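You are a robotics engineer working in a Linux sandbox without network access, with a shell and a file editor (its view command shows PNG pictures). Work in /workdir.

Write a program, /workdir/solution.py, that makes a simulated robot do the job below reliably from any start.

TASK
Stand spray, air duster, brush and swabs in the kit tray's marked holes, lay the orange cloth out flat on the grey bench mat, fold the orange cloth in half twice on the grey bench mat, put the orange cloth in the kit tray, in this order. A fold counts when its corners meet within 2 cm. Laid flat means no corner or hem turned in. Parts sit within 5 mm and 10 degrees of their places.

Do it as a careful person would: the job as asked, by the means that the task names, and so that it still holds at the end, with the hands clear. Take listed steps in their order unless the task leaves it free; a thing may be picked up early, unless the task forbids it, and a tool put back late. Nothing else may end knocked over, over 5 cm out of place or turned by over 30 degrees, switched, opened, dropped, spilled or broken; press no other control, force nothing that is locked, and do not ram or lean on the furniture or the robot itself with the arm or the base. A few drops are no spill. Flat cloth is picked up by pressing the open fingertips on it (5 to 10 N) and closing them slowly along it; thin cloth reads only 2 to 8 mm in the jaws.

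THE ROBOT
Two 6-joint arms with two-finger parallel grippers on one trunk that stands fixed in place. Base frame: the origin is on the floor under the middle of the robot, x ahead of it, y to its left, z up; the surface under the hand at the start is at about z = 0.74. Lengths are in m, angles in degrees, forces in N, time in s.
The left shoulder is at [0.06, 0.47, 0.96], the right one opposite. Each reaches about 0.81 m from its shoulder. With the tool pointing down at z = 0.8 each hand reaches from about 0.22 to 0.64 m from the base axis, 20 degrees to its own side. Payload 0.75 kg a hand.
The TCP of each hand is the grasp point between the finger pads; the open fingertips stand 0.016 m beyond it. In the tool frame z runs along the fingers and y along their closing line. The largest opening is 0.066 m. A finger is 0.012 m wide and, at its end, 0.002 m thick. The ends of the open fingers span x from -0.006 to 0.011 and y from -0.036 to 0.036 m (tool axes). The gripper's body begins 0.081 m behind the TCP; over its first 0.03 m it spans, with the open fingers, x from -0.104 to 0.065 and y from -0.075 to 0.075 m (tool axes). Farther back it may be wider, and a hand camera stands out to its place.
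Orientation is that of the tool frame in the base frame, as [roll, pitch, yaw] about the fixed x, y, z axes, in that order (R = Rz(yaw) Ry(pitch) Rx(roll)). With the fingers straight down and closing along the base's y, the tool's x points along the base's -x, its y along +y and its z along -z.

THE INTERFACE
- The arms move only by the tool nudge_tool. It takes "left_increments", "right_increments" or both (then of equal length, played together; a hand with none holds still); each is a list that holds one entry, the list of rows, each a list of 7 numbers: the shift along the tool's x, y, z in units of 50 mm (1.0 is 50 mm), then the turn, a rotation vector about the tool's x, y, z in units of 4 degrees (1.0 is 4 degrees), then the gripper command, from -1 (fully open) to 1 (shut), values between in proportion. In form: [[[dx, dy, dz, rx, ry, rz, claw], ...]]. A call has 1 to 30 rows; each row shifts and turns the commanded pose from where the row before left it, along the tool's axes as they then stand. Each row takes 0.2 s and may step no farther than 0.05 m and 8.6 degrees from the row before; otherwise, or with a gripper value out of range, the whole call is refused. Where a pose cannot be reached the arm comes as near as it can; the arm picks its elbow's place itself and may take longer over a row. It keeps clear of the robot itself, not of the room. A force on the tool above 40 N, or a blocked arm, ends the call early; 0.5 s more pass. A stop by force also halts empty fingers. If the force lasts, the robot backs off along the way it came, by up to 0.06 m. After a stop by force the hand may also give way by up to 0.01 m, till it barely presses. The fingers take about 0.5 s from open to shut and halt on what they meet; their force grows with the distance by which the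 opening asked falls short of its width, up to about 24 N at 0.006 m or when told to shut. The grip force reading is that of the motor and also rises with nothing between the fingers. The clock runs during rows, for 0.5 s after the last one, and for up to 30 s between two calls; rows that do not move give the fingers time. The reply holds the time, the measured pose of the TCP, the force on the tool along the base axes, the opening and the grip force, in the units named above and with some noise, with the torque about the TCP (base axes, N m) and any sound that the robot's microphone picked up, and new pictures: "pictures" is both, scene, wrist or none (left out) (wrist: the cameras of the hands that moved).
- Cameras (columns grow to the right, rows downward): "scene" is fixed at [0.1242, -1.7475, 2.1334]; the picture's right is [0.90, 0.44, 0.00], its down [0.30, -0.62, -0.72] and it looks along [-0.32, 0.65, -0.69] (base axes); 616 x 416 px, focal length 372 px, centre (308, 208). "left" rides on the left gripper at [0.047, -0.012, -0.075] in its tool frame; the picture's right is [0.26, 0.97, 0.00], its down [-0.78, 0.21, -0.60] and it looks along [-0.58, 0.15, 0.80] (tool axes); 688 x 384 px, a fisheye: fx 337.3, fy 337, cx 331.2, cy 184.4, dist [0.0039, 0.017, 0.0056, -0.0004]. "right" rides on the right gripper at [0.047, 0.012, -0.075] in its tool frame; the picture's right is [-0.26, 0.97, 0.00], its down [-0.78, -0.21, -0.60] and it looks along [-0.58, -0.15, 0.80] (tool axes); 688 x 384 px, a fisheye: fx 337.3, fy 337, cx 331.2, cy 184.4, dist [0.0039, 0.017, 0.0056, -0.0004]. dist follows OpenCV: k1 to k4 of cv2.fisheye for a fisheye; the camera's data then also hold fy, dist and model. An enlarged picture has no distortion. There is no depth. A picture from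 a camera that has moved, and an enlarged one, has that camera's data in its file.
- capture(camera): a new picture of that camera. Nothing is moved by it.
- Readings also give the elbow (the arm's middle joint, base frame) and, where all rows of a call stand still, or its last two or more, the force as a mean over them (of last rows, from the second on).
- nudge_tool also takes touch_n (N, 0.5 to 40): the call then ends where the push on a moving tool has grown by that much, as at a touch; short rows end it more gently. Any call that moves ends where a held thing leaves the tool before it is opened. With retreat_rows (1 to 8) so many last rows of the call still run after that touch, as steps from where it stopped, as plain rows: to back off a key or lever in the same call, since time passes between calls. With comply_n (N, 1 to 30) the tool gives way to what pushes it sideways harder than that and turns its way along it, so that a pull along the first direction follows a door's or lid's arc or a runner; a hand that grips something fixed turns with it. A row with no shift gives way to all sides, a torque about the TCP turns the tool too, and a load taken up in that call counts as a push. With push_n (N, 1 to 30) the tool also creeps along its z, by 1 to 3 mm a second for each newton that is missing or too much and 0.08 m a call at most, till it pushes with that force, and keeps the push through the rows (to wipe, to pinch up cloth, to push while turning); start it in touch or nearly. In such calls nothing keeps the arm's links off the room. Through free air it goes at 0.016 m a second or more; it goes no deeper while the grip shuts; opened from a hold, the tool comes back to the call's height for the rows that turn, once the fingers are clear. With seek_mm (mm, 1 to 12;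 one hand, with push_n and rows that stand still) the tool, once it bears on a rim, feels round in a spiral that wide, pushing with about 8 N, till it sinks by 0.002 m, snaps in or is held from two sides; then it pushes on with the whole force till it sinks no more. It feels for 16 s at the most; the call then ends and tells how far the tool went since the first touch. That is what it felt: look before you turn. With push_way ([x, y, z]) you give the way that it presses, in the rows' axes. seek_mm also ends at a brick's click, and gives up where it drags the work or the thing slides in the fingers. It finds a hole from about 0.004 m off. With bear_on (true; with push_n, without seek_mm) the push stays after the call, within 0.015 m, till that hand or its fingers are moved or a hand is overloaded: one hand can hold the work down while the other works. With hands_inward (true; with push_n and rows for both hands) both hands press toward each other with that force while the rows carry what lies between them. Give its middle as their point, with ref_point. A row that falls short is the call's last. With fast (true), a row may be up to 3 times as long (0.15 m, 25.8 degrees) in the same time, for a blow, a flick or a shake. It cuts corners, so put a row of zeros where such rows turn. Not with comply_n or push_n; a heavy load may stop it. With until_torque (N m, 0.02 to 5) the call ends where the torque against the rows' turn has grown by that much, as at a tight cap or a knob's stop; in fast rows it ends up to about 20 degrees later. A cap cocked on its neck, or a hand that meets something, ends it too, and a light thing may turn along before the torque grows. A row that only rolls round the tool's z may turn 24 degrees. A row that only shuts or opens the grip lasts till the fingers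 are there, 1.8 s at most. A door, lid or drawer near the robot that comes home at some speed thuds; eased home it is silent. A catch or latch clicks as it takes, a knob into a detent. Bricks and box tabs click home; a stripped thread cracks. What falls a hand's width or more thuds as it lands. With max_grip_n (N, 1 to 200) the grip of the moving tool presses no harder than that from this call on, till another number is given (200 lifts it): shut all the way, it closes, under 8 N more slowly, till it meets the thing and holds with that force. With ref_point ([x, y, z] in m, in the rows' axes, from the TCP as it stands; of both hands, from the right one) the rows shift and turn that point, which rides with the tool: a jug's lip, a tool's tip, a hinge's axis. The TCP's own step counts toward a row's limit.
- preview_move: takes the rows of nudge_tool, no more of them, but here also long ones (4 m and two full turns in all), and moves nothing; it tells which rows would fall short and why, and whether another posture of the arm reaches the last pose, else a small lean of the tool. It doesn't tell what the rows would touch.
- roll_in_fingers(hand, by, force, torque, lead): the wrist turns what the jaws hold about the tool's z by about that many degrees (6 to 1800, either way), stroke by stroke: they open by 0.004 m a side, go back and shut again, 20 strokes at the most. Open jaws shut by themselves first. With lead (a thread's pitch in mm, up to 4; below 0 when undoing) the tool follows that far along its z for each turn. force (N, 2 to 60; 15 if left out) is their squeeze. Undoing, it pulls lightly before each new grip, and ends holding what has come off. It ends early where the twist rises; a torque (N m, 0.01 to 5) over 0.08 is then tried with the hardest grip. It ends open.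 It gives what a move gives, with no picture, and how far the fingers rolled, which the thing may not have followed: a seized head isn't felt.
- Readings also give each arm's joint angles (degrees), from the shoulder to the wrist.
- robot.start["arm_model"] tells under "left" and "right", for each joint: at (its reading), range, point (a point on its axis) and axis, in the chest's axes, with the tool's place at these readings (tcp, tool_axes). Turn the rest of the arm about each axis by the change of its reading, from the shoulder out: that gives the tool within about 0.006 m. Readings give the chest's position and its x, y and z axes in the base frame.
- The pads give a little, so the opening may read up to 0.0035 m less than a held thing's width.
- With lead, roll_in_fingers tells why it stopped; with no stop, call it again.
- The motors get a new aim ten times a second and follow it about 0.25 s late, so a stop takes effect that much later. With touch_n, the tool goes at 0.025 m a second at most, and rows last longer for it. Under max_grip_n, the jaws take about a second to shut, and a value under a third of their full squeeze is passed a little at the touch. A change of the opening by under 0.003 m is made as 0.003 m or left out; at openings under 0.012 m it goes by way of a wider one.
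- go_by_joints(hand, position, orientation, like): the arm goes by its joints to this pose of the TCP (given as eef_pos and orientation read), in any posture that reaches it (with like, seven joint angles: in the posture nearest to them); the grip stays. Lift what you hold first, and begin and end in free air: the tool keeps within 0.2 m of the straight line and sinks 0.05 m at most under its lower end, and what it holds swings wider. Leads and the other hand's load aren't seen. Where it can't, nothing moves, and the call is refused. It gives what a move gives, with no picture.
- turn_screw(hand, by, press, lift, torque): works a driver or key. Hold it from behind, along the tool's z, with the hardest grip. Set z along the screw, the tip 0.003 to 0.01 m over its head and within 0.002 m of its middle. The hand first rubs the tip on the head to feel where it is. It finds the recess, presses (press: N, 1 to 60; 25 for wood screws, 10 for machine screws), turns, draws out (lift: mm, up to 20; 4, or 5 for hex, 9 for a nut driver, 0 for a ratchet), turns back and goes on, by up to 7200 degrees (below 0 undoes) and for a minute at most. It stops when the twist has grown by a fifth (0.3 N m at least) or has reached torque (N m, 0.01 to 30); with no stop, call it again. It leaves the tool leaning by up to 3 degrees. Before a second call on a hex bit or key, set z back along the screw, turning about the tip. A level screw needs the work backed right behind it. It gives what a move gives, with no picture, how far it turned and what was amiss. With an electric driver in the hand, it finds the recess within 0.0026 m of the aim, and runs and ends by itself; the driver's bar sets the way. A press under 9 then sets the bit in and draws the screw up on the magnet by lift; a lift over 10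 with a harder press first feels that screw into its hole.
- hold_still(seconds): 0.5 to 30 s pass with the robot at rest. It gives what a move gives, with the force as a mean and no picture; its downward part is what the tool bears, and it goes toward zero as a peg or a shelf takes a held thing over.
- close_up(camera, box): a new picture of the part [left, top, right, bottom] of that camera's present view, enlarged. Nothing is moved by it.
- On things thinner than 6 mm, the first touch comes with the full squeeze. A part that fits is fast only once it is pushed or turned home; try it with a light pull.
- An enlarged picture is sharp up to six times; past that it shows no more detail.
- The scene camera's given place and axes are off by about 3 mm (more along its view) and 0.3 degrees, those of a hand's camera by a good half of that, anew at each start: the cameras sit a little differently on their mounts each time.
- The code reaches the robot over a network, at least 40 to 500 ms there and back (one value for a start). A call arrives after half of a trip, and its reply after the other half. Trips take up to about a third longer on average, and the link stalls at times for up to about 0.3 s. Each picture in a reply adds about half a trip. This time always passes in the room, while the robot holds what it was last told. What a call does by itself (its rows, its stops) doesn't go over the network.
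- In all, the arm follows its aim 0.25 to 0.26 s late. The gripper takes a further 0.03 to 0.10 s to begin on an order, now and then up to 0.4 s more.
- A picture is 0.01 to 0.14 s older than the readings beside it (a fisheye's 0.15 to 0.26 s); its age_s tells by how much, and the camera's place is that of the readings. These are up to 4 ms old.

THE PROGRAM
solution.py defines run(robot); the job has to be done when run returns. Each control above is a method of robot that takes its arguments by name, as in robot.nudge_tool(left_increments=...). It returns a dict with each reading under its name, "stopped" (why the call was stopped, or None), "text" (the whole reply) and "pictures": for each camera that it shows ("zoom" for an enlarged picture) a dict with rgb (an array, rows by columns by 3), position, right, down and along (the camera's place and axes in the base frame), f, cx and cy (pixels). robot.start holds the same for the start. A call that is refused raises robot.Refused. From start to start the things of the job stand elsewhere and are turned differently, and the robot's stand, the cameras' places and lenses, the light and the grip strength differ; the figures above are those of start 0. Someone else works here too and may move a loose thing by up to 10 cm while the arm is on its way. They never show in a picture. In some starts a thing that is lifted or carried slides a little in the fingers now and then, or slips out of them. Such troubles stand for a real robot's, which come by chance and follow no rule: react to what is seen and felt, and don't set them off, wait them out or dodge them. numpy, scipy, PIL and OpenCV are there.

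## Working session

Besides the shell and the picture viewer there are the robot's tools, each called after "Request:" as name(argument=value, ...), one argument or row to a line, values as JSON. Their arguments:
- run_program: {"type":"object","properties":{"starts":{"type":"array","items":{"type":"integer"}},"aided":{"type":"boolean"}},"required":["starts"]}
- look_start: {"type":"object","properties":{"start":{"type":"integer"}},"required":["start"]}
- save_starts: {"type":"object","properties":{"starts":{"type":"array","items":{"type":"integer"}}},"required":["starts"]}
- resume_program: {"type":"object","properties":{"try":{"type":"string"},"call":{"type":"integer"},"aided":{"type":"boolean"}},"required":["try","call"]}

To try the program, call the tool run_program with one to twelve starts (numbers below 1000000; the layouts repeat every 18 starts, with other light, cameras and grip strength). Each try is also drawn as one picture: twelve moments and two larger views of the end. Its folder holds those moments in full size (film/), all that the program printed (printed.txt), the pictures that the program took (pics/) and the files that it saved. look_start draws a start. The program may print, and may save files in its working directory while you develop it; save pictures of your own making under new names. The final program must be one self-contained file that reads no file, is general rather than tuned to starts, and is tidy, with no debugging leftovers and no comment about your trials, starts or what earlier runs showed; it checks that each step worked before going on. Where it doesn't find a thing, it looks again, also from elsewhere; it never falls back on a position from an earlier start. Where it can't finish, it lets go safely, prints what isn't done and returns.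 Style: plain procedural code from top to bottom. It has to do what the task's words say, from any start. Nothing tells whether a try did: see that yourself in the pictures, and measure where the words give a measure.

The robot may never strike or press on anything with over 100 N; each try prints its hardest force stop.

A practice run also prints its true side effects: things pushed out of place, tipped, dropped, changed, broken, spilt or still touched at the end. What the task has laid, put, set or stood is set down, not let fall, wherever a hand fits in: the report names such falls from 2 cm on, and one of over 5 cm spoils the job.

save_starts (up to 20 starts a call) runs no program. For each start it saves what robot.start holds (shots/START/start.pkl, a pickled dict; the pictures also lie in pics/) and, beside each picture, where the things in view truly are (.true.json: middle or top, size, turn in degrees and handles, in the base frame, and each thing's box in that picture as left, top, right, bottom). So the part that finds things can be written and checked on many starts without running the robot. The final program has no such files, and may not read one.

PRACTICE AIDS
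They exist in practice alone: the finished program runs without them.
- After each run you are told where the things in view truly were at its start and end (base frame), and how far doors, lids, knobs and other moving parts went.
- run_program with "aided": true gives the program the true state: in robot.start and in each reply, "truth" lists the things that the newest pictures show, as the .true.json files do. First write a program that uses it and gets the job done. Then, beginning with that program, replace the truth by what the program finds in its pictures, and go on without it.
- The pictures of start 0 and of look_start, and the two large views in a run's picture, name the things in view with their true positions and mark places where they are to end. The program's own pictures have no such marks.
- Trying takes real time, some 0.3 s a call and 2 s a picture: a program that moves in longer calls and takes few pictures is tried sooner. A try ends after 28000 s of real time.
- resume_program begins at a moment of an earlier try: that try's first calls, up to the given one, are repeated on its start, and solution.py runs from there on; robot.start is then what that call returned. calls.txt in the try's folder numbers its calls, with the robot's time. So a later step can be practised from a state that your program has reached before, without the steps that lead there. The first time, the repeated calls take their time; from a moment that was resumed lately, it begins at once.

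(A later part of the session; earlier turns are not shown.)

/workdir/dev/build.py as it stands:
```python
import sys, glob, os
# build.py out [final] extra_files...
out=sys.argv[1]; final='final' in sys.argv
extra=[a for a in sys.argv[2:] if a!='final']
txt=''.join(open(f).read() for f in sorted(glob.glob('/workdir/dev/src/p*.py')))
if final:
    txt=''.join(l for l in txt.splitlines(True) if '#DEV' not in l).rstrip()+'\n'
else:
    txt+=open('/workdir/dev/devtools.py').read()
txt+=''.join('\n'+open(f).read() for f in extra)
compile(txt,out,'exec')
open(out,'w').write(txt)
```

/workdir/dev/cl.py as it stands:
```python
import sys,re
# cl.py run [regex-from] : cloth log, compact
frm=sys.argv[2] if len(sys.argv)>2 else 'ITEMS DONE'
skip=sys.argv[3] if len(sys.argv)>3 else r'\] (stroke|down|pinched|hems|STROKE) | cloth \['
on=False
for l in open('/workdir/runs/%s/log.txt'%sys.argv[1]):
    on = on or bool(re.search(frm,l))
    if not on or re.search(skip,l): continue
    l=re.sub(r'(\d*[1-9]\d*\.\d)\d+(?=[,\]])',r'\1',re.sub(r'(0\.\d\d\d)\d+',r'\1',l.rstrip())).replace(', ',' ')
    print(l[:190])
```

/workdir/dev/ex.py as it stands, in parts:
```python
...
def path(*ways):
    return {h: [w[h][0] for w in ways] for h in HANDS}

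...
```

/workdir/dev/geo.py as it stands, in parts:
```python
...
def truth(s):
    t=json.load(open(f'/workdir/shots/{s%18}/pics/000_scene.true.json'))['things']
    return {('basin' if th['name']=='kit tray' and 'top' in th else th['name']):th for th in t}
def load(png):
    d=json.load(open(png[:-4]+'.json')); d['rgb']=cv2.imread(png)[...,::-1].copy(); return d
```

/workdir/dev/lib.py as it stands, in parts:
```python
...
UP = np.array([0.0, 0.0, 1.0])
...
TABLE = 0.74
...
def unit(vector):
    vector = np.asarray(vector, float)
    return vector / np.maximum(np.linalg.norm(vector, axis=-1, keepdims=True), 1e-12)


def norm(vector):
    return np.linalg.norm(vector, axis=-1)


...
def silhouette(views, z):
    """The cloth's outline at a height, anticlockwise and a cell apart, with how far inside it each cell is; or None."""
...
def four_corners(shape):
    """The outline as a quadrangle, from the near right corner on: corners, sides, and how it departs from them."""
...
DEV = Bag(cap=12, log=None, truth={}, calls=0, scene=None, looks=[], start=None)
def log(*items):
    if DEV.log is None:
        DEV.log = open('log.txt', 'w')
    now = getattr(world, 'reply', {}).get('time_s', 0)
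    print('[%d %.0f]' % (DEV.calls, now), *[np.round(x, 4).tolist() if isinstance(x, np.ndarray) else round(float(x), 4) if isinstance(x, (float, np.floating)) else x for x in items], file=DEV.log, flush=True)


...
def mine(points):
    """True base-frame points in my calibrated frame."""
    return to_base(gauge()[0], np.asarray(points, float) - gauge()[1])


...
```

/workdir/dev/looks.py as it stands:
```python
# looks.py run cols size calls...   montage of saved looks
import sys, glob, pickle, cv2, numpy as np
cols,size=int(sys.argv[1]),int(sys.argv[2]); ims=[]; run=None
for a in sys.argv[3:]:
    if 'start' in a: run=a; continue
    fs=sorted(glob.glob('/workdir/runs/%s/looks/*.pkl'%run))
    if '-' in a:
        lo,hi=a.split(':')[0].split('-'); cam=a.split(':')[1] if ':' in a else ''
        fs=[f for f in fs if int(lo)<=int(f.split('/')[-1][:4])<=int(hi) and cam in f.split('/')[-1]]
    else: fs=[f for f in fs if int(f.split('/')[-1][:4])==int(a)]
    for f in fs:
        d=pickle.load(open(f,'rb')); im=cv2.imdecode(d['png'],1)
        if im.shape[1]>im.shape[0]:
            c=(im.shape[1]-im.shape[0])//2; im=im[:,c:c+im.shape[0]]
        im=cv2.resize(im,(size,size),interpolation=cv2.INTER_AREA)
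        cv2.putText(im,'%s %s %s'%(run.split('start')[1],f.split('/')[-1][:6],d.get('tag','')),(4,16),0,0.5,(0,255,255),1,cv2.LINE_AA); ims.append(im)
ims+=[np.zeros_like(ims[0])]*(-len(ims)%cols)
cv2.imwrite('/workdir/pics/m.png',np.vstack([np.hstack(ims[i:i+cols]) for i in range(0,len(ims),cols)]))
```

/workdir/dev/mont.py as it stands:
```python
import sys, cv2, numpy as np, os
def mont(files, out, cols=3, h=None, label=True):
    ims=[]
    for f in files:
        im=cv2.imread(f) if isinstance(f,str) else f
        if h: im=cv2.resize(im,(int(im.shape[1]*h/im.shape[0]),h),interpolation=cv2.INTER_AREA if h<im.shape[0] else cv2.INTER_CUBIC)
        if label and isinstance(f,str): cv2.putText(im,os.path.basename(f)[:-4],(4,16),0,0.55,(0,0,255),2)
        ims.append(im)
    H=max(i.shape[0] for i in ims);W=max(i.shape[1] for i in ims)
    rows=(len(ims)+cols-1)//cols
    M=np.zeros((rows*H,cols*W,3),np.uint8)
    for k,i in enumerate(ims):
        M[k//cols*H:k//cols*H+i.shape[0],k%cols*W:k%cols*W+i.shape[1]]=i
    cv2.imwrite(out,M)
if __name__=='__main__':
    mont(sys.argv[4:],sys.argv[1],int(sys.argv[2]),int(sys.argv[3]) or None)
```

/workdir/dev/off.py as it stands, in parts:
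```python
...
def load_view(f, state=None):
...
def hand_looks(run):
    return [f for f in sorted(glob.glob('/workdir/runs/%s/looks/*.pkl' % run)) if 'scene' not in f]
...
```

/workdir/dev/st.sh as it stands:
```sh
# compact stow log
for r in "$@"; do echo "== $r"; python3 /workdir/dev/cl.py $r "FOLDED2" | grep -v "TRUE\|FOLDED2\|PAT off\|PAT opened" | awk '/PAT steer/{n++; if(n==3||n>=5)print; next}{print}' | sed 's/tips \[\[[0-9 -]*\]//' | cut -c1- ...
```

```bash
cd /workdir; sh dev/st.sh 120_start16;  python3 dev/looks.py 4 400 120_start16 10-24
```

```text
== 120_start16
[6 520] scoop room [13 20 26 34 39 42 45]
[10 527] scoop 1.7 lower tip [-63.5 -6.3 -1.1]
[12 530] scoop 2.5 lower tip [-60.2 4.5 -1.2]
[14 532] scoop 5.3 lower tip [-47.7 17.9 -0.9]
[16 534] scoop 3.4 lower tip [-30.7 25.8 -1.3]
[18 538] scoop 3.7 lower tip [-7.0 30.5 -1.1]
[20 540] scoop 4.0 lower tip [5.2 35.6 -1.5]
[22 543] scoop 9.0 lower tip [8.2 41.6 -1.7]
[24 545] scooped 0.009 [9.4 51.1 7.0]
[26 546] PAT scooped K [460 15 765] x [1 7 0 -8] y [0 -6 -8 13] z [5 14 37 45] SPREAD 23 0.26 0.785  [416 47 747]]
[35 556] PAT steer K [378 -125 844] x [-6 0 6 0] y [-9 -13 2 20] z [82 90 121 121] SPREAD 32 0.2 0.861  [343 -89 822]]
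[42 563] PAT steer K [375 -268 842] x [-3 4 5 -5] y [-11 -11 4 18] z [81 90 120 119] SPREAD 31 0.21 0.86  [331 -245 823]]
[44 565] PAT steer K [381 -289 815] x [-1 6 3 -7] y [-9 -10 1 17] z [53 63 92 92] SPREAD 29 0.22 0.832  [333 -269 794]]
[46 567] PAT steer K [376 -293 785] x [-7 5 7 -4] y [-13 -12 4 22] z [22 31 63 63] SPREAD 35 0.23 0.803  [333 -268 764]]
[52 574] PAT steer K [382 -311 758] x [-3 5 1 -3] y [0 -1 -8 9] z [7 12 23 28] SPREAD 17 0.26 0.778  [338 -324 803]]
[55 576] SEEN cover 0.27 mid [311 -237] sides [155 167 159 147] diag [223 221] bends [80 73 73 66] dent 4 bulge 8 turn 2
[55 576] PAT end K [382 -311 758] x [-3 5 1 -3] y [0 -1 -8 9] z [7 12 23 28] SPREAD 17 0.26 0.778  [281 -290 1030]]
[55 576] END True
```

View /workdir/pics/m.png

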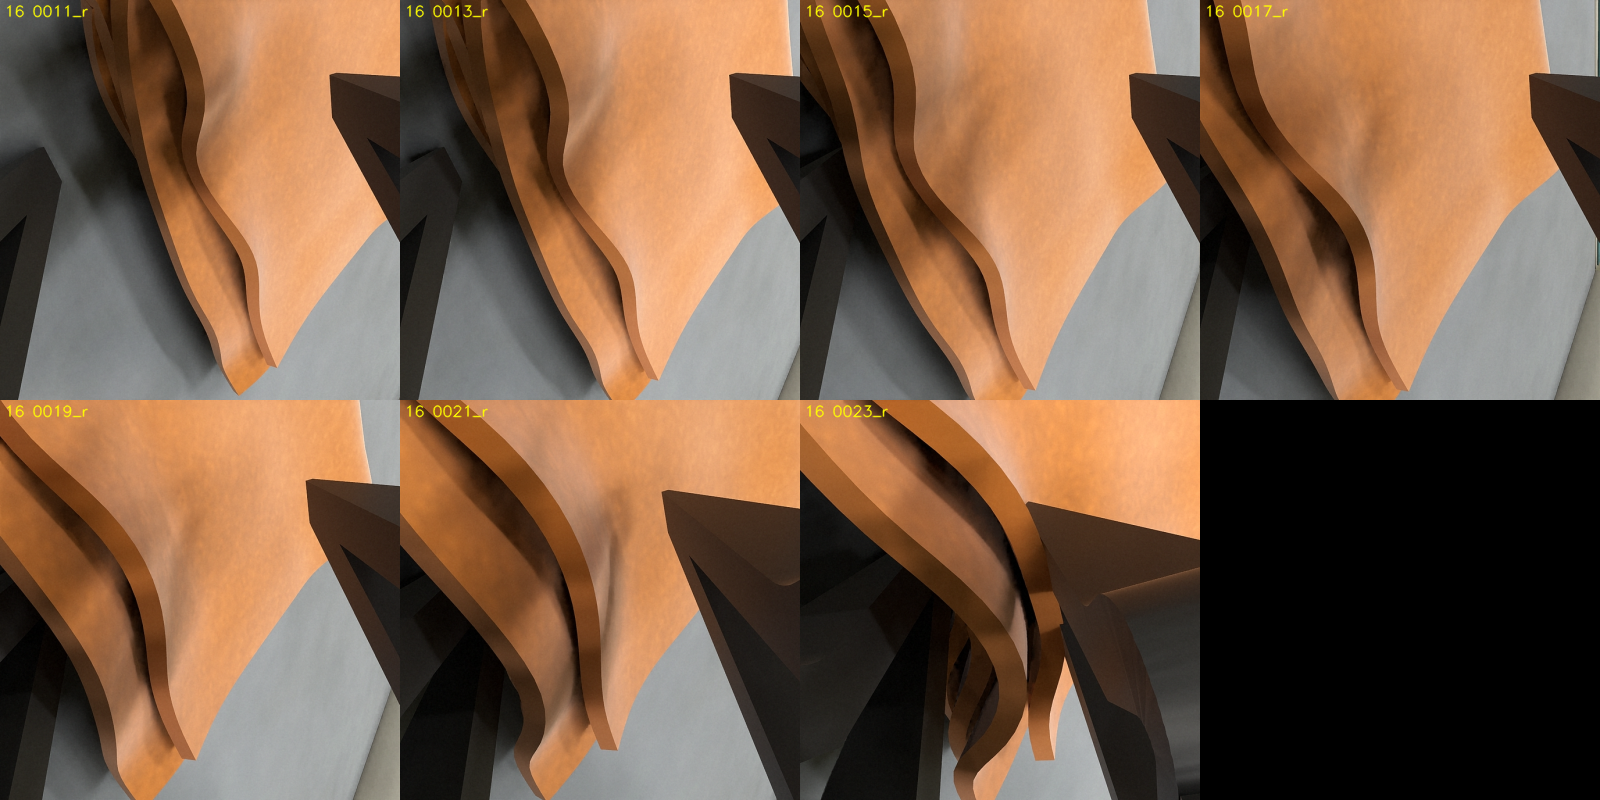

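```bash
cd /workdir; python3 - <<'EOF'
import glob,re
for r in sorted(glob.glob('runs/117_*')):
    L=[l for l in open(r+'/log.txt') if 'carried' in l or 'FLAT' in l]
    out=[]
    for l in L:
        if 'FLAT' in l: break
        m=re.search(r'carried \[.*?\] (\[\[.*?\]\]) \((\[\[.*?\]\]), ([\d.]+)',l)
        t=eval(m.group(1)); c=eval(m.group(2))
        if t[0][2]>950: out.append('HANG x%d/%d z%d/%d below %s'%(t[0][0],t[1][0],t[0][2],t[1][2],sorted((t[0][2]+t[1][2])//2-k[2] for k in c)))
        else: out[-1]+=' -> x%d/%d z%d/%d open %s cx %s'%(t[0][0],t[1][0],t[0][2],t[1][2],m.group(3),sorted(k[0] for k in c))
    print(r); print('\n'.join(out))
EOF
```

```text
runs/117_start0
HANG x245/245 z1047/1042 below [-3, 15, 173, 269] -> x604/604 z763/761 open 0.65 cx [326, 446, 586, 613]
HANG x658/659 z1052/1050 below [17, 24, 258, 265] -> x284/285 z766/767 open 0.93 cx [270, 273, 550, 551]
runs/117_start11
HANG x245/235 z1052/1037 below [-26, 9, 221, 226] -> x529/522 z765/772 open 0.6 cx [342, 342, 501, 531]
HANG x575/582 z1051/1051 below [13, 14, 262, 265] -> x288/283 z769/771 open 0.79 cx [275, 284, 542, 546]
HANG x250/251 z1047/1041 below [9, 13, 223, 263] -> x535/539 z765/770 open 0.9 cx [266, 290, 541, 547]
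runs/117_start15
HANG x249/244 z1049/1043 below [10, 16, 226, 270] -> x513/508 z764/773 open 0.64 cx [289, 358, 485, 493]
HANG x585/586 z1041/1051 below [20, 55, 204, 264] -> x283/279 z763/753 open 0.78 cx [267, 324, 493, 533]
HANG x587/585 z1042/1052 below [-5, 15, 179, 253] -> x283/277 z763/755 open 0.8 cx [273, 276, 479, 533]
HANG x250/249 z1048/1041 below [2, 8, 263, 273] -> x540/540 z764/766 open 0.83 cx [290, 321, 543, 554]
HANG x578/577 z1045/1053 below [20, 26, 208, 266] -> x283/282 z764/768 open 0.82 cx [266, 269, 527, 539]
HANG x590/591 z1046/1052 below [18, 42, 226, 262] -> x283/282 z766/755 open 0.83 cx [278, 312, 517, 535]
HANG x252/250 z1047/1044 below [12, 20, 267, 267] -> x525/528 z759/763 open 0.84 cx [293, 302, 534, 538]
HANG x576/574 z1044/1054 below [25, 33, 209, 247] -> x283/282 z763/770 open 0.73 cx [286, 291, 492, 509]
HANG x251/250 z1049/1042 below [10, 18, 264, 272] -> x541/541 z764/765 open 0.85 cx [292, 292, 548, 551]
runs/117_start16
HANG x245/241 z1050/1044 below [15, 15, 258, 282] -> x572/569 z765/764 open 0.82 cx [270, 335, 571, 583]
runs/117_start2
HANG x251/250 z1044/1048 below [-10, 26, 231, 257] -> x606/604 z764/765 open 0.78 cx [330, 332, 597, 623]
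HANG x657/657 z1050/1049 below [28, 43, 231, 243] -> x286/283 z769/771 open 0.79 cx [265, 290, 509, 522]
HANG x248/250 z1046/1047 below [11, 15, 269, 270] -> x606/606 z764/764 open 0.92 cx [334, 338, 617, 618]
runs/117_start3
HANG x243/240 z1049/1044 below [-9, 12, 246, 286] -> x602/601 z766/764 open 0.81 cx [287, 347, 588, 593]
HANG x654/650 z1048/1048 below [18, 32, 243, 268] -> x284/284 z768/769 open 0.88 cx [250, 269, 530, 546]
HANG x251/250 z1046/1045 below [14, 17, 268, 270] -> x604/606 z761/762 open 0.92 cx [332, 334, 613, 620]
runs/117_start5
HANG x248/247 z1049/1041 below [-9, 11, 173, 260] -> x570/567 z763/762 open 0.64 cx [295, 406, 563, 582]
HANG x625/627 z1046/1048 below [11, 15, 241, 258] -> x287/286 z766/766 open 0.84 cx [272, 282, 512, 562]
runs/117_start9
HANG x250/249 z1046/1040 below [-7, 22, 246, 284] -> x597/598 z762/758 open 0.9 cx [314, 314, 594, 616]
HANG x657/655 z1048/1045 below [16, 18, 258, 271] -> x315/315 z767/767 open 0.92 cx [300, 301, 578, 582]
```

```bash
cd /workdir/dev; cat > t_sq.py <<'EOF'
from off import *
import sys
for run in sorted(sum([glob.glob('/workdir/runs/'+p) for p in sys.argv[1:]],[])):
    run=os.path.basename(run); F=hand_looks(run); T=[pickle.load(open(f,'rb'))['tag'] for f in F]
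    idx=[i for i in range(len(F)-1) if T[i]=='layers3' and T[i+1]=='layers3' and 'left' in F[i]]
    for i in idx:
        j=max([k for k in range(i) if T[k]=='layers2' and 'left' in F[k]],default=None)
        if j is None: continue
        if hasattr(DEV,'gauge'): del DEV.gauge
        strip=silhouette([load_view(F[j]),load_view(F[j+1])],TABLE+.008); c1=mine(DEV.truth['orange cloth']['own_corners'])*1000
        o=np.argsort(c1[:,1]); r,l=o[:2],o[2:]; r=r[np.argsort(c1[r,2])]; l=l[np.argsort(c1[l,2])]; order=[r[0],r[1],l[1],l[0]]
        sq=silhouette([load_view(F[i]),load_view(F[i+1])],TABLE+.012); c=(mine(DEV.truth['orange cloth']['own_corners'])*1000)[order]
        a,b=four_corners(strip).corners*1000,four_corners(sq).corners*1000
        right=unit(a[:2].sum(0)-a[2:].sum(0)); fwd=np.cross(UP,right)
        mid=a.mean(0); O=sq.outline*1000; u=(O-mid)@right; w=(O-mid)@fwd; So=strip.outline*1000; su=(So-mid)@right; sw=(So-mid)@fwd
        far=w>30; near=w<-30
        d=c-c[0]
        print(run,'true right',(d@right).round().astype(int)[1:],'fwd',(d@fwd).round().astype(int)[1:],'SPREAD %d'%norm(c[:,None,:2]-c[:,:2]).max(),
          '| K shift %.0f %.0f'%((b[1]-a[1])@right,(b[1]-a[1])@fwd),'N shift %.0f %.0f'%((b[0]-a[0])@right,(b[0]-a[0])@fwd),
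          'ext far %.0f near %.0f'%(u[far].max()-su[sw>30].max(),u[near].max()-su[sw<-30].max()),'fold far %.0f near %.0f'%(u[far].min(),u[near].min()), 'fwd ext %.0f near ext %.0f'%(w[u>100].max()-sw[su>100].max(), w[u>100].min()-sw[su>100].min()))
EOF
python3 t_sq.py "111_*" "114_*" "117_*"
```

```text
111_start12 true right [ -1  -5 -18] fwd [ 1 13  8] SPREAD 19 | K shift -4 10 N shift 12 9 ext far 0 near 9 fold far 1 near 8 fwd ext 10 near ext 0
111_start7 true right [ 2 14  1] fwd [ 3 -1 -6] SPREAD 14 | K shift 11 1 N shift 5 -10 ext far 12 near 11 fold far 7 near 9 fwd ext -0 near ext -5
114_start12 true right [-4 12  1] fwd [ 2 -1 -5] SPREAD 16 | K shift 13 -1 N shift 18 -1 ext far 12 near 16 fold far 12 near 15 fwd ext -2 near ext -0
117_start0 true right [-3 25  7] fwd [0 4 2] SPREAD 28 | K shift 26 3 N shift 31 5 ext far 24 near 26 fold far 15 near 17 fwd ext 6 near ext -2
117_start11 true right [ 1 14 -5] fwd [  0 -12 -13] SPREAD 19 | K shift 14 -11 N shift -6 -10 ext far 12 near 6 fold far 4 near 2 fwd ext -2 near ext -8
117_start16 true right [ 7 18  3] fwd [  5  -4 -10] SPREAD 18 | K shift 8 -3 N shift -2 -3 ext far 8 near 6 fold far 4 near 1 fwd ext 0 near ext -4
117_start16 true right [ 1  6 -7] fwd [ 5 -4 -4] SPREAD 13 | K shift -1 1 N shift -1 -2 ext far 4 near 0 fold far 2 near 3 fwd ext 1 near ext -6
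117_start2 true right [-1 10 -3] fwd [ 3 -3 -5] SPREAD 13 | K shift 10 -2 N shift 4 0 ext far 10 near 8 fold far 8 near 6 fwd ext -1 near ext 0
117_start3 true right [ 4 18  3] fwd [ 2 -2 -8] SPREAD 18 | K shift 11 -2 N shift 3 0 ext far 14 near 12 fold far 6 near 7 fwd ext -2 near ext -2
117_start5 true right [ 0 13 -3] fwd [ 4 -1 -4] SPREAD 16 | K shift 13 -2 N shift 14 1 ext far 14 near 16 fold far 10 near 11 fwd ext -2 near ext -2
117_start9 true right [  1  -2 -19] fwd [ 2 15  4] SPREAD 20 | K shift -7 19 N shift 1 -0 ext far -0 near -0 fold far -6 near -2 fwd ext 14 near ext 1
```

```bash
cd /workdir; cat dev/src/p30*.py dev/src/p35*.py
```

```text
# ---------------------------------------------------------------- pictures

# Corners of a finger in the tool's axes; y counts outward from its pad.
FINGER = np.array([(x, y, z) for xs, ys, z in (((-0.002, 0.009), (0, 0.003), TIP), ((-0.03, 0.034), (0, 0.03), -0.047))
                   for x in xs for y in ys])
WIDE, NEAR = (50, 0, 620, 100), (150, 0, 520, 60)


def look(hand, box=WIDE):
    """An enlarged picture from a hand's camera, with the camera's true place."""
    picture = world.robot.close_up(camera=hand, box=[float(edge) for edge in box])["pictures"]["zoom"]
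    return make_view(hand, picture)


def make_view(hand, picture):
    left, _, right = np.linalg.svd(np.column_stack([picture["right"], picture["down"], picture["along"]]))
    view = Bag(hand=hand, f=picture["f"], centre=np.array([picture["cx"], picture["cy"]]) - 0.5,
               read=(np.array(picture["position"], float), left @ right), tool=reading(hand),
               arm=posture(hand, *reading(hand)), play=np.zeros(6), marks=[], tints={})
    view.rgb = cv2.GaussianBlur(np.asarray(picture["rgb"], np.float32), (0, 0), 0.7)
    logs = np.log(view.rgb + 12)
    view.grey, view.light = view.rgb.mean(2), logs.mean(2)
    view.blueness = logs[..., 2] - logs[..., 0]
    view.greenness = logs[..., 1] - (logs[..., 0] + logs[..., 2]) / 2
    fingers = np.zeros(view.grey.shape, np.uint8)
    view.position, view.axes = view.read
    for side in (-1, 1):
        corners = view.tool[0] + ((FINGER + [0, opening(hand) / 2, 0]) * [1, side, 1]) @ view.tool[1].T
        cv2.fillConvexPoly(fingers, cv2.convexHull(np.round(project(view, corners)).astype(np.int32)), 1)
    view.clear = (cv2.distanceTransform(1 - fingers, cv2.DIST_L2, 3) > 0.035 * view.f).astype(np.float32)
    place_view(view)
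    return view


def place_view(view):
    rotation, shift = correction(view.hand, view.arm, view.play)
    error, (position, axes) = world.error[view.hand], view.read
    view.position = rotation @ (position + axes @ error[11:14]) + shift
    view.axes = rotation @ axes @ turn(error[14:17])


def project(view, points):
    """Pixels of points; those behind the camera land far outside the picture."""
    seen = (np.asarray(points, float) - view.position) @ view.axes
    return np.clip(view.f * seen[..., :2] / np.maximum(seen[..., 2:], 1e-4) + view.centre, -3e4, 3e4)


def camera_rays(view, pixels):
    pixels = np.asarray(pixels, float)
    return np.concatenate([(pixels - view.centre) / view.f, np.ones(pixels.shape[:-1] + (1,))], -1)


def on_level(view, pixels, z):
    """Where the pixels' rays meet the height z."""
    rays = camera_rays(view, pixels) @ view.axes.T
    return view.position + rays * ((z - view.position[2]) / np.minimum(rays[..., 2], -1e-3))[..., None]


def sample(layer, pixels):
    """A picture layer's values at pixels, 0 outside it."""
    flat = np.asarray(pixels, np.float32).reshape(-1, 2)
    padded = np.pad(flat, ((0, -len(flat) % 1000), (0, 0))).reshape(-1, 1000, 2)
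    values = cv2.remap(layer, padded, None, cv2.INTER_LINEAR)
    return values.reshape(-1, *layer.shape[2:])[:len(flat)].reshape(pixels.shape[:-1] + layer.shape[2:])


def level_grid(low, high, z, cell):
    """Points of a level grid; its rows run with x and its columns with y."""
    x, y = np.meshgrid(np.arange(low[0], high[0], cell), np.arange(low[1], high[1], cell), indexing="ij")
    return np.stack([x, y, np.full(x.shape, z)], -1)


def mat_colour(view):
    """Brightness, blueness and greenness of the mat: the commonest light, dull colour on the bench."""
    frame, half = (world.mat, 0.3) if world.mat is not None else ((0.5, -0.03, 0), 0.22)
    pixels = project(view, to_base(frame, level_grid((-half, -half), (half, half), TABLE, 0.005)))
    values = np.stack([sample(layer, pixels) for layer in (view.grey, view.blueness, view.greenness)], -1)
    usable = (sample(view.clear, pixels) > 0.99) & (abs(values[..., 1]) < 0.45) & (abs(values[..., 2]) < 0.15)
    if usable.sum() < 30:
        return np.array([np.percentile(view.grey, 75), 0.1, 0.0])
    values = values[usable]
    return np.median(values[values[:, 0] > 0.7 * np.percentile(values[:, 0], 85)], 0)


def tint(view, name, colours=COLOURS):
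    """How strongly each pixel has a thing's colour; it counts as that colour from 1 on."""
    if name not in view.tints:
        angle, narrow, least = colours[name]
        x, y, _ = heading(angle).astype(np.float32)
        blue, green = view.blueness - world.cast[view.hand][1], view.greenness - world.cast[view.hand][2]
        view.tints[name] = ((x * blue + y * green - narrow * abs(x * green - y * blue)) / least).astype(np.float32)
    return view.tints[name]


def profiles(view, points, normals, reach, width, tangents=None):
    """Pixels on short lines across an edge at its points, and the pixels per metre across it."""
    pixels = project(view, points)
    tangents = np.cross(UP, normals) if tangents is None else tangents
    along = unit(project(view, points + 1e-3 * tangents) - pixels)
    across = along[:, ::-1] * [-1, 1]
    scale = ((project(view, points + 1e-3 * normals) - pixels) * across).sum(1) * 1e3
    across *= np.where(scale < 0, -1, 1)[:, None]
    offsets, sideways = np.arange(-reach - 5, reach + 5.1, 0.5), np.arange(-width, width + 0.1)
    grid = (pixels[:, None, None] + offsets[:, None, None] * across[:, None, None]
            + sideways[:, None] * along[:, None, None])
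    return grid, abs(scale)


def peaks(response, grid, least):
    """Which profiles have a clear peak, and its pixel on each."""
    rows = np.arange(len(response))
    index = response[:, 10:-10].argmax(1) + 10
    before, top, after = (response[rows, index + step] for step in (-1, 0, 1))
    good = (top > least) & (before > 0) & (after > 0) & (top >= before) & (top >= after)
    share = np.clip(0.5 * (before - after) / (before - 2 * top + after - 1e-9), -0.5, 0.5)
    middle = grid[:, :, grid.shape[2] // 2]
    return good, middle[rows, index] + share[:, None] * (middle[rows, index + 1] - middle[rows, index])


def slope(values, sigma=1.4):
    """Change per pixel along profiles sampled every half pixel."""
    return 2 * gaussian_filter1d(values, sigma, axis=1, order=1)


# ---------------------------------------------------------------- the mat, the tray and calibration

MAT_SIDES = [(np.array(normal, float), half) for normal, half in
             (((1, 0, 0), MAT_HALF[0]), ((-1, 0, 0), MAT_HALF[0]),
              ((0, 1, 0), MAT_HALF[1]), ((0, -1, 0), MAT_HALF[1]))]


def add_marks(view, thing, pixels, points, normals, scale):
    """Notes pixels that lie on edges of the mat or the tray; points and normals are in its frame."""
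    if len(pixels):
        normals = np.broadcast_to(normals, (len(pixels), 3))
        points = np.broadcast_to(points, (len(pixels), 3))
        view.marks.append(Bag(thing=thing, rays=camera_rays(view, pixels), normals=normals,
                              offsets=(points * normals).sum(1), z=points[0, 2], scale=scale))


def search_mat_edges(view):
    """Marks the longest straight border of the mat's colour on each side, wherever it is."""
    cell = 0.0025
    grid = level_grid((0.0, -0.7), (1.1, 0.65), TABLE, cell)
    pixels = project(view, grid)
    grey, blueness, greenness, clear = (cv2.GaussianBlur(sample(layer, pixels), (0, 0), 0.8) for layer in
                                        (view.grey, view.blueness, view.greenness, view.clear))
    colour = mat_colour(view)
    lit = (clear > 0.99) & (grey > 0.5 * colour[0])
    like = (lit & (abs(blueness - colour[1]) < 0.1) & (abs(greenness - colour[2]) < 0.05)).astype(np.float32)
    view.marks, found = [], []
    for normal, half in MAT_SIDES:
        axis, sign = int(abs(normal[1])), int(normal.sum())
        inner, outer = np.roll(blueness, 2 * sign, axis), np.roll(blueness, -sign, axis)
        deep = np.roll(cv2.blur(like, (3, 15) if axis == 0 else (15, 3)), 10 * sign, axis) > 0.8
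        edge = deep & lit & (inner - outer > 0.05) & (inner - outer < 0.5) & np.roll(clear > 0.99, -3 * sign, axis)
        edge &= np.roll(blueness, -3 * sign, axis) > colour[1] - 0.7
        points = grid[edge]
        best = np.zeros(len(points), bool)
        for lean in np.arange(-0.25, 0.25, 0.01) if len(points) else ():
            bins = np.floor((points[:, axis] + lean * points[:, 1 - axis] + 2) / cell).astype(int)
            near = abs(bins - np.convolve(np.bincount(bins), np.ones(3), "same").argmax()) <= 1
            best = near if near.sum() > best.sum() else best
        if len(np.unique(points[best, 1 - axis])) * cell > 0.1:
            chosen = np.flatnonzero(best)[::20]
            add_marks(view, "mat", pixels[edge][chosen], at_height(normal * half, TABLE), normal, 250.0)
            found.append((axis, np.median(points[best, axis]) - sign * half))
    return found


def mark_mat_edges(view, reach):
    """Marks the mat's edges near where they are expected: its border is less blue than the mat."""
    brightness = mat_colour(view)[0]
    for normal, half in MAT_SIDES:
        local = at_height(normal * half, TABLE) + np.linspace(-0.33, 0.33, 45)[:, None] * np.cross(UP, normal)
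        normals = np.tile(turn(UP * world.mat[2]) @ normal, (len(local), 1))
        grid, scale = profiles(view, to_base(world.mat, local), normals, reach, 4)
        grey, blueness = (sample(layer, grid).mean(2) for layer in (view.grey, view.blueness))
        lit = (np.roll(grey, 7, 1) > 0.5 * brightness) & (np.roll(grey, -2, 1) > 0.5 * brightness)
        good, pixels = peaks(-slope(blueness) * lit, grid, 0.018)
        good &= sample(view.clear, grid).min((1, 2)) > 0.99
        if good.sum() > 4:
            add_marks(view, "mat", pixels[good], local[good], normal, scale[good])


def mark_rack(view, reach):
    """Marks the rims of the tray's empty holes and the long edges of the rack that holds them."""
    angles = np.linspace(0, 2 * np.pi, 24, endpoint=False)
    ring = np.column_stack([np.cos(angles), np.sin(angles), 0 * angles])
    length = np.linspace(-0.095, 0.095, 16)[:, None] * [0, 1, 0]
    forward = np.tile([1.0, 0, 0], (16, 1))
    edges = [([HOLE_X, y, RACK_TOP] + radius * ring, ring, 1, 1)
             for name, (y, radius) in HOLES.items() if name not in world.filled]
    camera_x = to_frame(world.tray, view.position)[0]
    if camera_x < RACK_X[1] - 0.03:
        edges.append(([RACK_X[1], 0, RACK_TOP] + length, forward, 1, 3))
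    if camera_x < RACK_X[0] - 0.02:
        edges.append(([RACK_X[0], 0, RACK_TOP] + length, forward, 1, 3))
    for local, normals, sign, width in edges:
        grid, scale = profiles(view, to_base(world.tray, local), normals @ turn(UP * world.tray[2]).T, reach, width)
        good, pixels = peaks(sign * slope(sample(view.light, grid).mean(2), 1.2), grid, 0.045)
        good &= sample(view.clear, grid).min((1, 2)) > 0.99
        if good.mean() > 0.4:
            add_marks(view, "tray", pixels[good], local[good], normals[good], scale[good])


def mark_errors(view):
    """How many pixels a view's marks are off, and how that changes with each unknown."""
    misses, slopes = [], []
    for mark in view.marks:
        frame = getattr(world, mark.thing)
        rays = mark.rays @ view.axes.T
        points = view.position + rays * ((mark.z - view.position[2]) / rays[:, 2])[:, None]
        normals = mark.normals @ turn(UP * frame[2]).T
        lever = points - [frame[0], frame[1], 0]
        pull = normals - UP * ((normals * rays).sum(1) / rays[:, 2])[:, None]
        own = np.column_stack(
            [(np.cross(axis, points - point) * pull).sum(1) for axis, point in zip(view.arm.axes, view.arm.points)]
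            + [pull, np.cross(points - SHOULDER[view.hand], pull)[:, :2], pull @ view.axes,
               np.cross(points - view.position, pull) @ view.axes])
        rows = np.zeros((len(points), 40))
        first = 17 * HANDS.index(view.hand)
        rows[:, first:first + 17] = own
        first = 34 if mark.thing == "mat" else 37
        rows[:, first:first + 3] = -np.column_stack([normals[:, :2], np.cross(lever, normals)[:, 2]])
        misses.append(((lever * normals).sum(1) - mark.offsets) * mark.scale)
        slopes.append(rows * np.reshape(mark.scale, (-1, 1)))
    return np.concatenate(misses), np.concatenate(slopes)


def adjust(views, tolerance, free=slice(0, 40), rounds=4):
    """Fits the arms' errors and the places of mat and tray to the marks. Returns their covariance."""
    views = [view for view in views if view.marks]
    spread = np.r_[ERROR_SPREAD, ERROR_SPREAD, [1.0] * 6]
    for _ in range(rounds):
        matrix = np.diag(spread ** -2)
        vector = -np.r_[world.error["left"], world.error["right"], np.zeros(6)] / spread ** 2
        plays = []
        for view in views:
            misses, slopes = mark_errors(view)
            weights = 1 / (1 + (misses / tolerance) ** 2) / max(tolerance, 0.6) ** 2
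            joints = slopes[:, 17 * HANDS.index(view.hand):][:, :6]
            inverse = np.linalg.inv(joints.T @ (joints * weights[:, None]) + np.eye(6) / JOINT_PLAY ** 2)
            own = -joints.T @ (weights * misses) - view.play / JOINT_PLAY ** 2
            shared = slopes.T @ (joints * weights[:, None])
            matrix += slopes.T @ (slopes * weights[:, None]) - shared @ inverse @ shared.T
            vector += -slopes.T @ (weights * misses) - shared @ inverse @ own
            plays.append((inverse, own, shared))
        change = np.zeros(40)
        change[free] = np.linalg.solve(matrix[free, free], vector[free])
        world.error = {"left": world.error["left"] + change[:17], "right": world.error["right"] + change[17:34]}
        world.mat = world.mat + change[34:37]
        if world.tray is not None:
            world.tray = world.tray + change[37:]
        for view, (inverse, own, shared) in zip(views, plays):
            view.play = view.play + inverse @ (own - shared.T @ change)
            place_view(view)
    return np.linalg.inv(matrix[free, free])


def plan_view(views, low, high, z, cell, layer):
    """The mean of a layer over the views, seen from above, and where any view shows it."""
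    grid = level_grid(low, high, z, cell)
    total, weight = np.zeros(grid.shape[:2], np.float32), np.zeros(grid.shape[:2], np.float32)
    for view in views:
        pixels = project(view, grid)
        share = (sample(view.clear, pixels) > 0.99) * (unit(view.position - grid)[..., 2] ** 6).astype(np.float32)
        total += share * sample(layer(view), pixels)
        weight += share
    return grid, total / np.maximum(weight, 1e-6), weight > 1e-3


def tray_picture(local):
    """How bright the tray and the mat round it look from above, against the mat."""
    x, y = local[..., 0], local[..., 1]
    picture = np.where((abs(x) < TRAY_HALF[0]) & (abs(y) < TRAY_HALF[1]), 0.45, 1.0)
    for hole_y, radius in HOLES.values():
        picture[np.hypot(x - HOLE_X, y - hole_y) < radius] = 0.2
        picture[(abs(x - 0.081) < 0.004) & (abs(y - hole_y) < 0.016)] = 0.9
    return picture.astype(np.float32)


def search_tray(views):
    """The tray's frame, by sliding and turning its picture over the bench; None if nothing fits."""
    def shade(view):
        return np.where(view.blueness < -0.5, 1, np.minimum(view.grey / mat_colour(view)[0], 1)).astype(np.float32)

    def best_fit(centre, reach, cell, yaws, middle, half):
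        grid, seen, shown = plan_view(views, centre - reach, centre + reach, RACK_TOP, cell, shade)
        shown = shown.astype(np.float32)
        size = np.hypot(*half)
        patch = level_grid((-size, -size), (size, size), 0, cell)
        fits = []
        for yaw in yaws:
            local = to_frame((0, 0, yaw), patch)
            window = ((abs(local[..., 0]) < half[0]) & (abs(local[..., 1]) < half[1])).astype(np.float32)
            picture = tray_picture(local + middle) * window
            count, own, own2, other, other2, both = (cv2.matchTemplate(a, b, cv2.TM_CCORR) for a, b in (
                (shown, window), (shown, picture), (shown, picture ** 2), (seen * shown, window),
                (seen ** 2 * shown, window), (seen * shown, picture)))
            count = np.maximum(count, 1)
            spread = np.maximum(own2 - own ** 2 / count, 1e-2) * np.maximum(other2 - other ** 2 / count, 1e-2)
            score = (both - own * other / count) / np.sqrt(spread) * np.minimum(count / window.sum() / 0.6, 1)
            place = grid[np.unravel_index(score.argmax(), score.shape)] + size - turn(UP * yaw) @ middle
            fits.append((score.max(), place[0], place[1], yaw))
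        return max(fits)

    # Once the tray has been seen, its heading is about known, and things in the holes blur its picture.
    known = world.tray is not None
    yaws = world.tray[2] + np.radians(np.arange(-32, 33, 4)) if known else np.radians(np.arange(-90, 90, 4))
    _, x, y, yaw = best_fit(world.mat[:2], 0.55, 0.005, yaws, np.zeros(3), np.add(TRAY_HALF, 0.018))
    middle = np.array([0.118, 0, 0])
    score, *frame = max(best_fit(to_base((x, y, way), middle)[:2], 0.16, 0.0015,
                                 way + np.radians(np.arange(-4, 4.1, 1)), middle, (0.05, 0.12))
                        for way in ([yaw] if known else [yaw, yaw + np.pi]))
    log("tray search", score, frame)  #DEV
    return np.array(frame) if score > (0.35 if known else 0.6) else None


def fit_calibration(views):
    """Finds the mat, the tray and the arms' errors from the views. Returns whether they are sure."""
    world.error = {hand: np.zeros(17) for hand in HANDS}
    world.mat = world.tray = None
    edges = []
    for view in views:
        view.play = np.zeros(6)
        place_view(view)
        edges += search_mat_edges(view)
    centres = [[value for axis, value in edges if axis == wanted] for wanted in (0, 1)]
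    if not all(centres):
        return False
    world.mat = np.array([np.median(centres[0]), np.median(centres[1]), 0])
    for tolerance in (10, 5, 2.5, 1.2):
        adjust(views, tolerance)
    for reach, tolerance in ((8, 2), (4, 1), (5, 1), (3, 0.5)):
        if reach == 5:
            world.tray = search_tray([view for view in views if view.hand == "right"])
            if world.tray is None:
                return False
        for view in views:
            place_view(view)
            view.marks = []
            mark_mat_edges(view, reach)
            if world.tray is not None:
                mark_rack(view, reach)
        covariance = adjust(views, tolerance)
    wrists = np.sqrt(np.diag(covariance))[[3, 4, 5, 20, 21, 22]]
    misses = np.concatenate([mark_errors(view)[0] for view in views if view.marks])
    world.cast = {hand: np.median([mat_colour(view) for view in views if view.hand == hand], 0) for hand in HANDS}
    world.debug = (np.degrees(wrists).round(2), np.median(abs(misses)), len(misses))  #DEV
    return wrists.max() < np.radians(0.5) and np.median(abs(misses)) < 0.5


# Poses of the left hand for the first look round (x, y, z, yaw, pitch, roll); the right one mirrors them.
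SURVEY = [(0.33, 0.14, 1.06, 0, 15, 0), (0.31, 0.15, 0.98, -38, 0, -15), (0.36, 0.30, 1.05, -45, 20, 10),
          (0.50, 0.29, 0.98, -10, 10, -20), (0.45, 0.22, 1.02, 40, 22, 10), (0.34, 0.28, 0.97, 35, -10, -10),
          (0.42, 0.20, 0.96, 5, -10, 16)]
SECOND_SURVEY = [(0.53, 0.24, 1.05, 15, 28, -10), (0.36, 0.36, 1.06, 25, 10, 15), (0.30, 0.22, 1.06, -20, -15, 0),
                 (0.42, 0.15, 1.0, -55, 10, -8)]


def mirrored(hand, x, y, z, yaw, pitch, roll):
    return np.array([x, y * SIDE[hand], z]), tool(yaw * SIDE[hand], pitch, roll * SIDE[hand])


def begin(robot):
    world.robot, world.reply = robot, robot.start
    world.error = {hand: np.zeros(17) for hand in HANDS}
    world.command = {hand: reading(hand) for hand in HANDS}
    world.jaws = {hand: OPEN for hand in HANDS}
    world.mat = world.tray = None
    world.filled, world.places, world.held, world.heap, world.done = set(), {}, {}, [], 0


def calibrate():
    """Looks round with both hands until the mat, the tray and the arms' errors are known."""
    views = []
    for poses in (SURVEY, SECOND_SURVEY):
        for place in poses:
            move({hand: [mirrored(hand, *place)] for hand in HANDS}, rest=1)
            views += [look(hand) for hand in HANDS]
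        if fit_calibration(views):
            return views
        world.error = {hand: np.zeros(17) for hand in HANDS}
    raise Failed("the mat and the kit tray were not found")
```

```bash
cd /workdir; grep -n "^def \|^[A-Z_]* = " dev/src/p40*.py dev/src/p50*.py; sed -n '/^def stand_item/,$p' dev/src/p50_items.py; sed -n '/^def look_round/,/^def /p;/^def take_stock/,/^def /p' dev/src/p50_items.py
```

```text
dev/src/p40_things.py:5:SLIDING = np.diag([0.02, 0.02, 1e-4, 1e-3, 1e-3, 1e-3])
dev/src/p40_things.py:6:TUMBLING = np.diag([0.02, 0.02, 0.01, 0.2, 0.2, 0.2])
dev/src/p40_things.py:9:def on_item(place, view, radius, heights, shares):
dev/src/p40_things.py:20:def band_outline(name, place, view):
dev/src/p40_things.py:29:def likeness(name, places, views):
dev/src/p40_things.py:45:def edge_strength(view, grid):
dev/src/p40_things.py:49:def shifted(name, place, change):
dev/src/p40_things.py:55:def fit_item(name, place, views, spread, reaches=(0.005, 0.0025, 0.0015)):
dev/src/p40_things.py:88:def cap_contrast(name, place, views):
dev/src/p40_things.py:103:def likely_points(name, views, levels):
dev/src/p40_things.py:114:def best_guess(name, views, standing):
dev/src/p40_things.py:133:def stands(place):
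dev/src/p40_things.py:137:def find_item(name, views):
dev/src/p40_things.py:154:def find_in_fingers(name, view, place):
dev/src/p50_items.py:3:PAD = np.array([0.003, 0.0, 0.0])
dev/src/p50_items.py:4:CAMERA = np.array([0.047, 0.0, -0.075])
dev/src/p50_items.py:5:BACK_OFF = 0.085
dev/src/p50_items.py:6:LEAN = 6.0
dev/src/p50_items.py:7:STEEPEST = 61
dev/src/p50_items.py:8:STOCK_LOOKS = [(0.34, 0.16, 1.05, 0, 5, 0), (0.40, 0.32, 1.02, -55, 8, 0)]
dev/src/p50_items.py:11:def look_closely(point, distance=0.26):
dev/src/p50_items.py:27:def take_stock(views, doubted=None):
dev/src/p50_items.py:41:def look_round(places):
dev/src/p50_items.py:51:def search_items(doubted=None):
dev/src/p50_items.py:61:def hole_point(name, z=RACK_TOP):
dev/src/p50_items.py:65:def note_filled_holes():
dev/src/p50_items.py:70:def find_tray_again():
dev/src/p50_items.py:84:def jaw_gap(name):
dev/src/p50_items.py:88:def backed_off(goal, distance=BACK_OFF):
dev/src/p50_items.py:92:def in_tool(goal, place):
dev/src/p50_items.py:96:def in_base(goal, hold):
dev/src/p50_items.py:100:def held_place(hand):
dev/src/p50_items.py:104:def upright_pose(hold, foot, yaw, lean=(0, 0, 0)):
dev/src/p50_items.py:110:def merit(hand, name, goal, lift=0.07, least=0.004):
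dev/src/p50_items.py:121:def grip_point(name, place):
dev/src/p50_items.py:126:def grip_pose(name, place, axes):
dev/src/p50_items.py:133:def grips(hand, name):
dev/src/p50_items.py:160:def best_grip(name):
dev/src/p50_items.py:164:def can_be_stood_up(name):
dev/src/p50_items.py:169:def hole_yaw(name, hold):
dev/src/p50_items.py:175:def grip_for_hole(name):
dev/src/p50_items.py:186:def free_spot(hand, name, lying):
dev/src/p50_items.py:216:def holds_item(hand, name):
dev/src/p50_items.py:221:def pick_item(hand, name, goal):
dev/src/p50_items.py:250:def let_go(hand, name):
dev/src/p50_items.py:258:def check_hold(hand, name):
dev/src/p50_items.py:276:def carry(hand, name, foot, yaw, lean=(0, 0, 0)):
dev/src/p50_items.py:287:def guide(hand, yaw, foot, lean=(0, 0, 0)):
dev/src/p50_items.py:296:def lower(hand, yaw, aim, floor, limit, lean=(0, 0, 0)):
dev/src/p50_items.py:307:def put_down(hand):
dev/src/p50_items.py:313:def set_on_mat(hand, name, lying):
dev/src/p50_items.py:329:def refit_tray(view, name):
dev/src/p50_items.py:350:def enter_hole(name, yaw, camera, side):
dev/src/p50_items.py:378:def stand_in_hole(name):
dev/src/p50_items.py:394:def sits_in_hole(name, view):
dev/src/p50_items.py:404:def stand_item(name):
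def stand_item(name):
    """Stands an item in its hole, by way of the mat where the right hand can't take it as it is."""
    world.failed_grips = []
    for _ in range(12):
        if name not in world.places:
            search_items()
        if name not in world.places:
            raise Failed("the " + name + " was not found")
        if norm(world.places[name][0] - hole_point(name, TRAY_FLOOR)) < 0.008 and world.places[name][1][2] > 0.99:
            world.filled.add(name)
            return
        direct = grip_for_hole(name)
        grip = direct or best_grip(name)
        if grip is None:
            raise Failed("no hand can get at the " + name)
        hand = grip.hand
        log("plan", name, hand, bool(direct), grip.pitch, tool_angles(hand, grip.goal[1]))  #DEV
        make_way(hand)
        held = pick_item(hand, name, grip.goal)
        entered = held and direct and stand_in_hole(name)
        lying = abs(grip.pitch) > STEEPEST
        set_down = held and not entered and holds_item(hand, name) and set_on_mat(hand, name, lying)
        let_go(hand, name)
        if entered and sits_in_hole(name, look(hand, NEAR)):
            world.filled.add(name)
            return
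        if held and direct:
            find_tray_again()
        if not set_down:
            world.failed_grips.append((hand, grip.goal[1]))
        if lying or not set_down:
            search_items(name)
    raise Failed("the " + name + " could not be stood in its hole")


def take_stock(views, doubted=None):
    """Notes where the cloth and the loose items are; one that has fallen, or is doubted, is looked at closely."""
    map_heap(views)
    for name in sorted(ITEMS.keys() - world.filled):
        world.places.pop(name, None)
        place = find_item(name, views)
        if place is not None and (name == doubted or not stands(place)):
            world.places[name] = place
            place = find_item(name, views + look_closely(place[0] + 0.04 * place[1])) or place
        if place is not None:
            world.places[name] = place
        log("stock", name, place)  #DEV


def look_round(places):
def look_round(places):
    views = []
    for place in places:
        goals = {hand: mirrored(hand, *place) for hand in HANDS}
        move({hand: [(at_height(pose(hand)[0], max(pose(hand)[0][2], 0.93)), pose(hand)[1]), goals[hand]]
              for hand in HANDS}, 0.045, rest=1)
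        views += [look(hand) for hand in HANDS]
    return views


def search_items(doubted=None):
```

```bash
cd /workdir; sed -n '51,83p;329,403p' dev/src/p50_items.py; grep -l "tray search" runs/*/log.txt | wc -l; grep -h "refit\|tray moved" runs/11[147]_*/log.txt | cut -c1-120 | head -12
```

```text
def search_items(doubted=None):
    """Looks round until every item that is still to be placed has been found."""
    views = []
    for places in (STOCK_LOOKS, SURVEY[1:5], SECOND_SURVEY):
        views += look_round(places)
        take_stock(views, doubted)
        if len(world.places) == len(ITEMS):
            return


def hole_point(name, z=RACK_TOP):
    return to_base(world.tray, (HOLE_X, HOLES[name][0], z))


def note_filled_holes():
    for name in world.filled:
        world.places[name] = hole_point(name, TRAY_FLOOR), UP


def find_tray_again():
    """Looks for the tray anew, as someone may have moved it."""
    views = look_closely(to_base(world.tray, (0.06, 0, RACK_TOP)), 0.36)
    frame = search_tray(views)
    log("tray again", frame, world.tray)  #DEV
    if frame is not None and (abs(frame - world.tray) > (0.008, 0.008, 0.03)).any():
        world.tray = frame
        for view in views:
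            mark_rack(view, 5)
        if any(view.marks for view in views):
            adjust(views, 1.5, slice(37, 40))
        note_filled_holes()


def refit_tray(view, name):
    """Corrects the tray's frame from a picture of an item's hole. Returns whether that hole is seen."""
    shifts = level_grid((-0.02, -0.02), (0.0201, 0.0201), 0, 0.001).reshape(-1, 3)
    ring = np.array([heading(angle) for angle in range(0, 360, 12)])
    inner, outer = (project(view, hole_point(name) + shifts[:, None] + (HOLES[name][1] + gap) * ring)
                    for gap in (-0.0012, 0.0012))
    seen = np.minimum(sample(view.clear, inner), sample(view.clear, outer)) > 0.99
    dark = sample(view.grey, outer) < 0.75 * np.percentile(view.grey, 97)
    scores = (seen * dark * np.clip((sample(view.light, outer) - sample(view.light, inner)) / 0.25, -1, 1)).mean(1)
    log("hole", scores.max(), shifts[scores.argmax()] * 1000)  #DEV
    if scores.max() < 0.3:
        return False
    world.tray = world.tray + shifts[scores.argmax()]
    view.marks = []
    mark_rack(view, 6)
    if view.marks:
        adjust([view], 2, slice(37, 39), 2)
    note_filled_holes()
    return True


def enter_hole(name, yaw, camera, side):
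    """Lowers the item into its hole: straight, or leaning to a side, its low edge first. Returns whether it went in."""
    hand, way = "right", side * heading(yaw + 90)
    lean = LEAN * way
    edge = ITEMS[name].radius * np.sin(np.radians(norm(lean)))
    aim = guide(hand, yaw, hole_point(name, RACK_TOP + edge + 0.004) - 0.0025 * way, lean)
    free = min(force(hand)[2], 1.0)
    if side:
        aim = lower(hand, yaw, aim, RACK_TOP - edge - 0.001, free + 2, lean) + 0.0035 * way - 0.003 * UP
        move({hand: [upright_pose(world.held[hand], aim + 0.003 * way + 0.002 * UP, yaw, lean),
                     upright_pose(world.held[hand], aim, yaw)]}, 0.002)
        aim = aim - 0.001 * way
    aim = lower(hand, yaw, aim, RACK_TOP - 0.008, free + (5 if side else 3))
    foot = held_place(hand)[0]
    if foot[2] < RACK_TOP - 0.008 and force(hand)[2] < free + 5:
        aim = aim + (TRAY_FLOOR + 0.006 - foot[2]) * UP
        move({hand: [upright_pose(world.held[hand], aim, yaw)]}, 0.004)
        lower(hand, yaw, aim, TRAY_FLOOR - 0.006, free + 5)
        if held_place(hand)[0][2] < TRAY_FLOOR + 0.008:
            return True
    elif not side and abs(foot[2] - RACK_TOP) < 0.008:
        # The foot rests on the rack, which tells how far from the camera it is.
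        world.held[hand] = in_tool(pose(hand), (foot + (foot - camera) * (RACK_TOP - foot[2]) / (foot - camera)[2],
                                                held_place(hand)[1]))
    move({hand: [upright_pose(world.held[hand], at_height(held_place(hand)[0], RACK_TOP + 0.03), yaw)]}, 0.008)
    return False


def stand_in_hole(name):
    """Puts the item that the right hand holds into its hole. Returns whether it went in."""
    hand = "right"
    for sides in ((0, 0, 1), (0, -1), (0, 1)):
        value, yaw = hole_yaw(name, world.held[hand])
        view = carry(hand, name, hole_point(name) + 0.035 * UP, yaw) if value > 0 else None
        if view is None or hole_yaw(name, world.held[hand])[0] < 0:
            return False
        if refit_tray(view, name):
            camera = hole_point(name) + view.position - held_place(hand)[0]
            if any(enter_hole(name, yaw, camera, side) for side in sides):
                world.places[name] = hole_point(name, TRAY_FLOOR), UP
                return True
    return False


def sits_in_hole(name, view):
    """Whether the item's colour is seen where it would stand out of the rack."""
    item = ITEMS[name]
    heights = np.linspace(RACK_TOP - TRAY_FLOOR + 0.004, item.band[1] - 0.004, 8)
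    pixels = project(view, on_item((hole_point(name, TRAY_FLOOR), UP), view, item.radius, heights, (-0.4, 0, 0.4))[0])
    view.tints = {}
    log("sits", name, (sample(tint(view, name, HELD_COLOURS), pixels) > 1).mean())  #DEV
    return (sample(tint(view, name, HELD_COLOURS), pixels) > 1).mean() > 0.6


23
```

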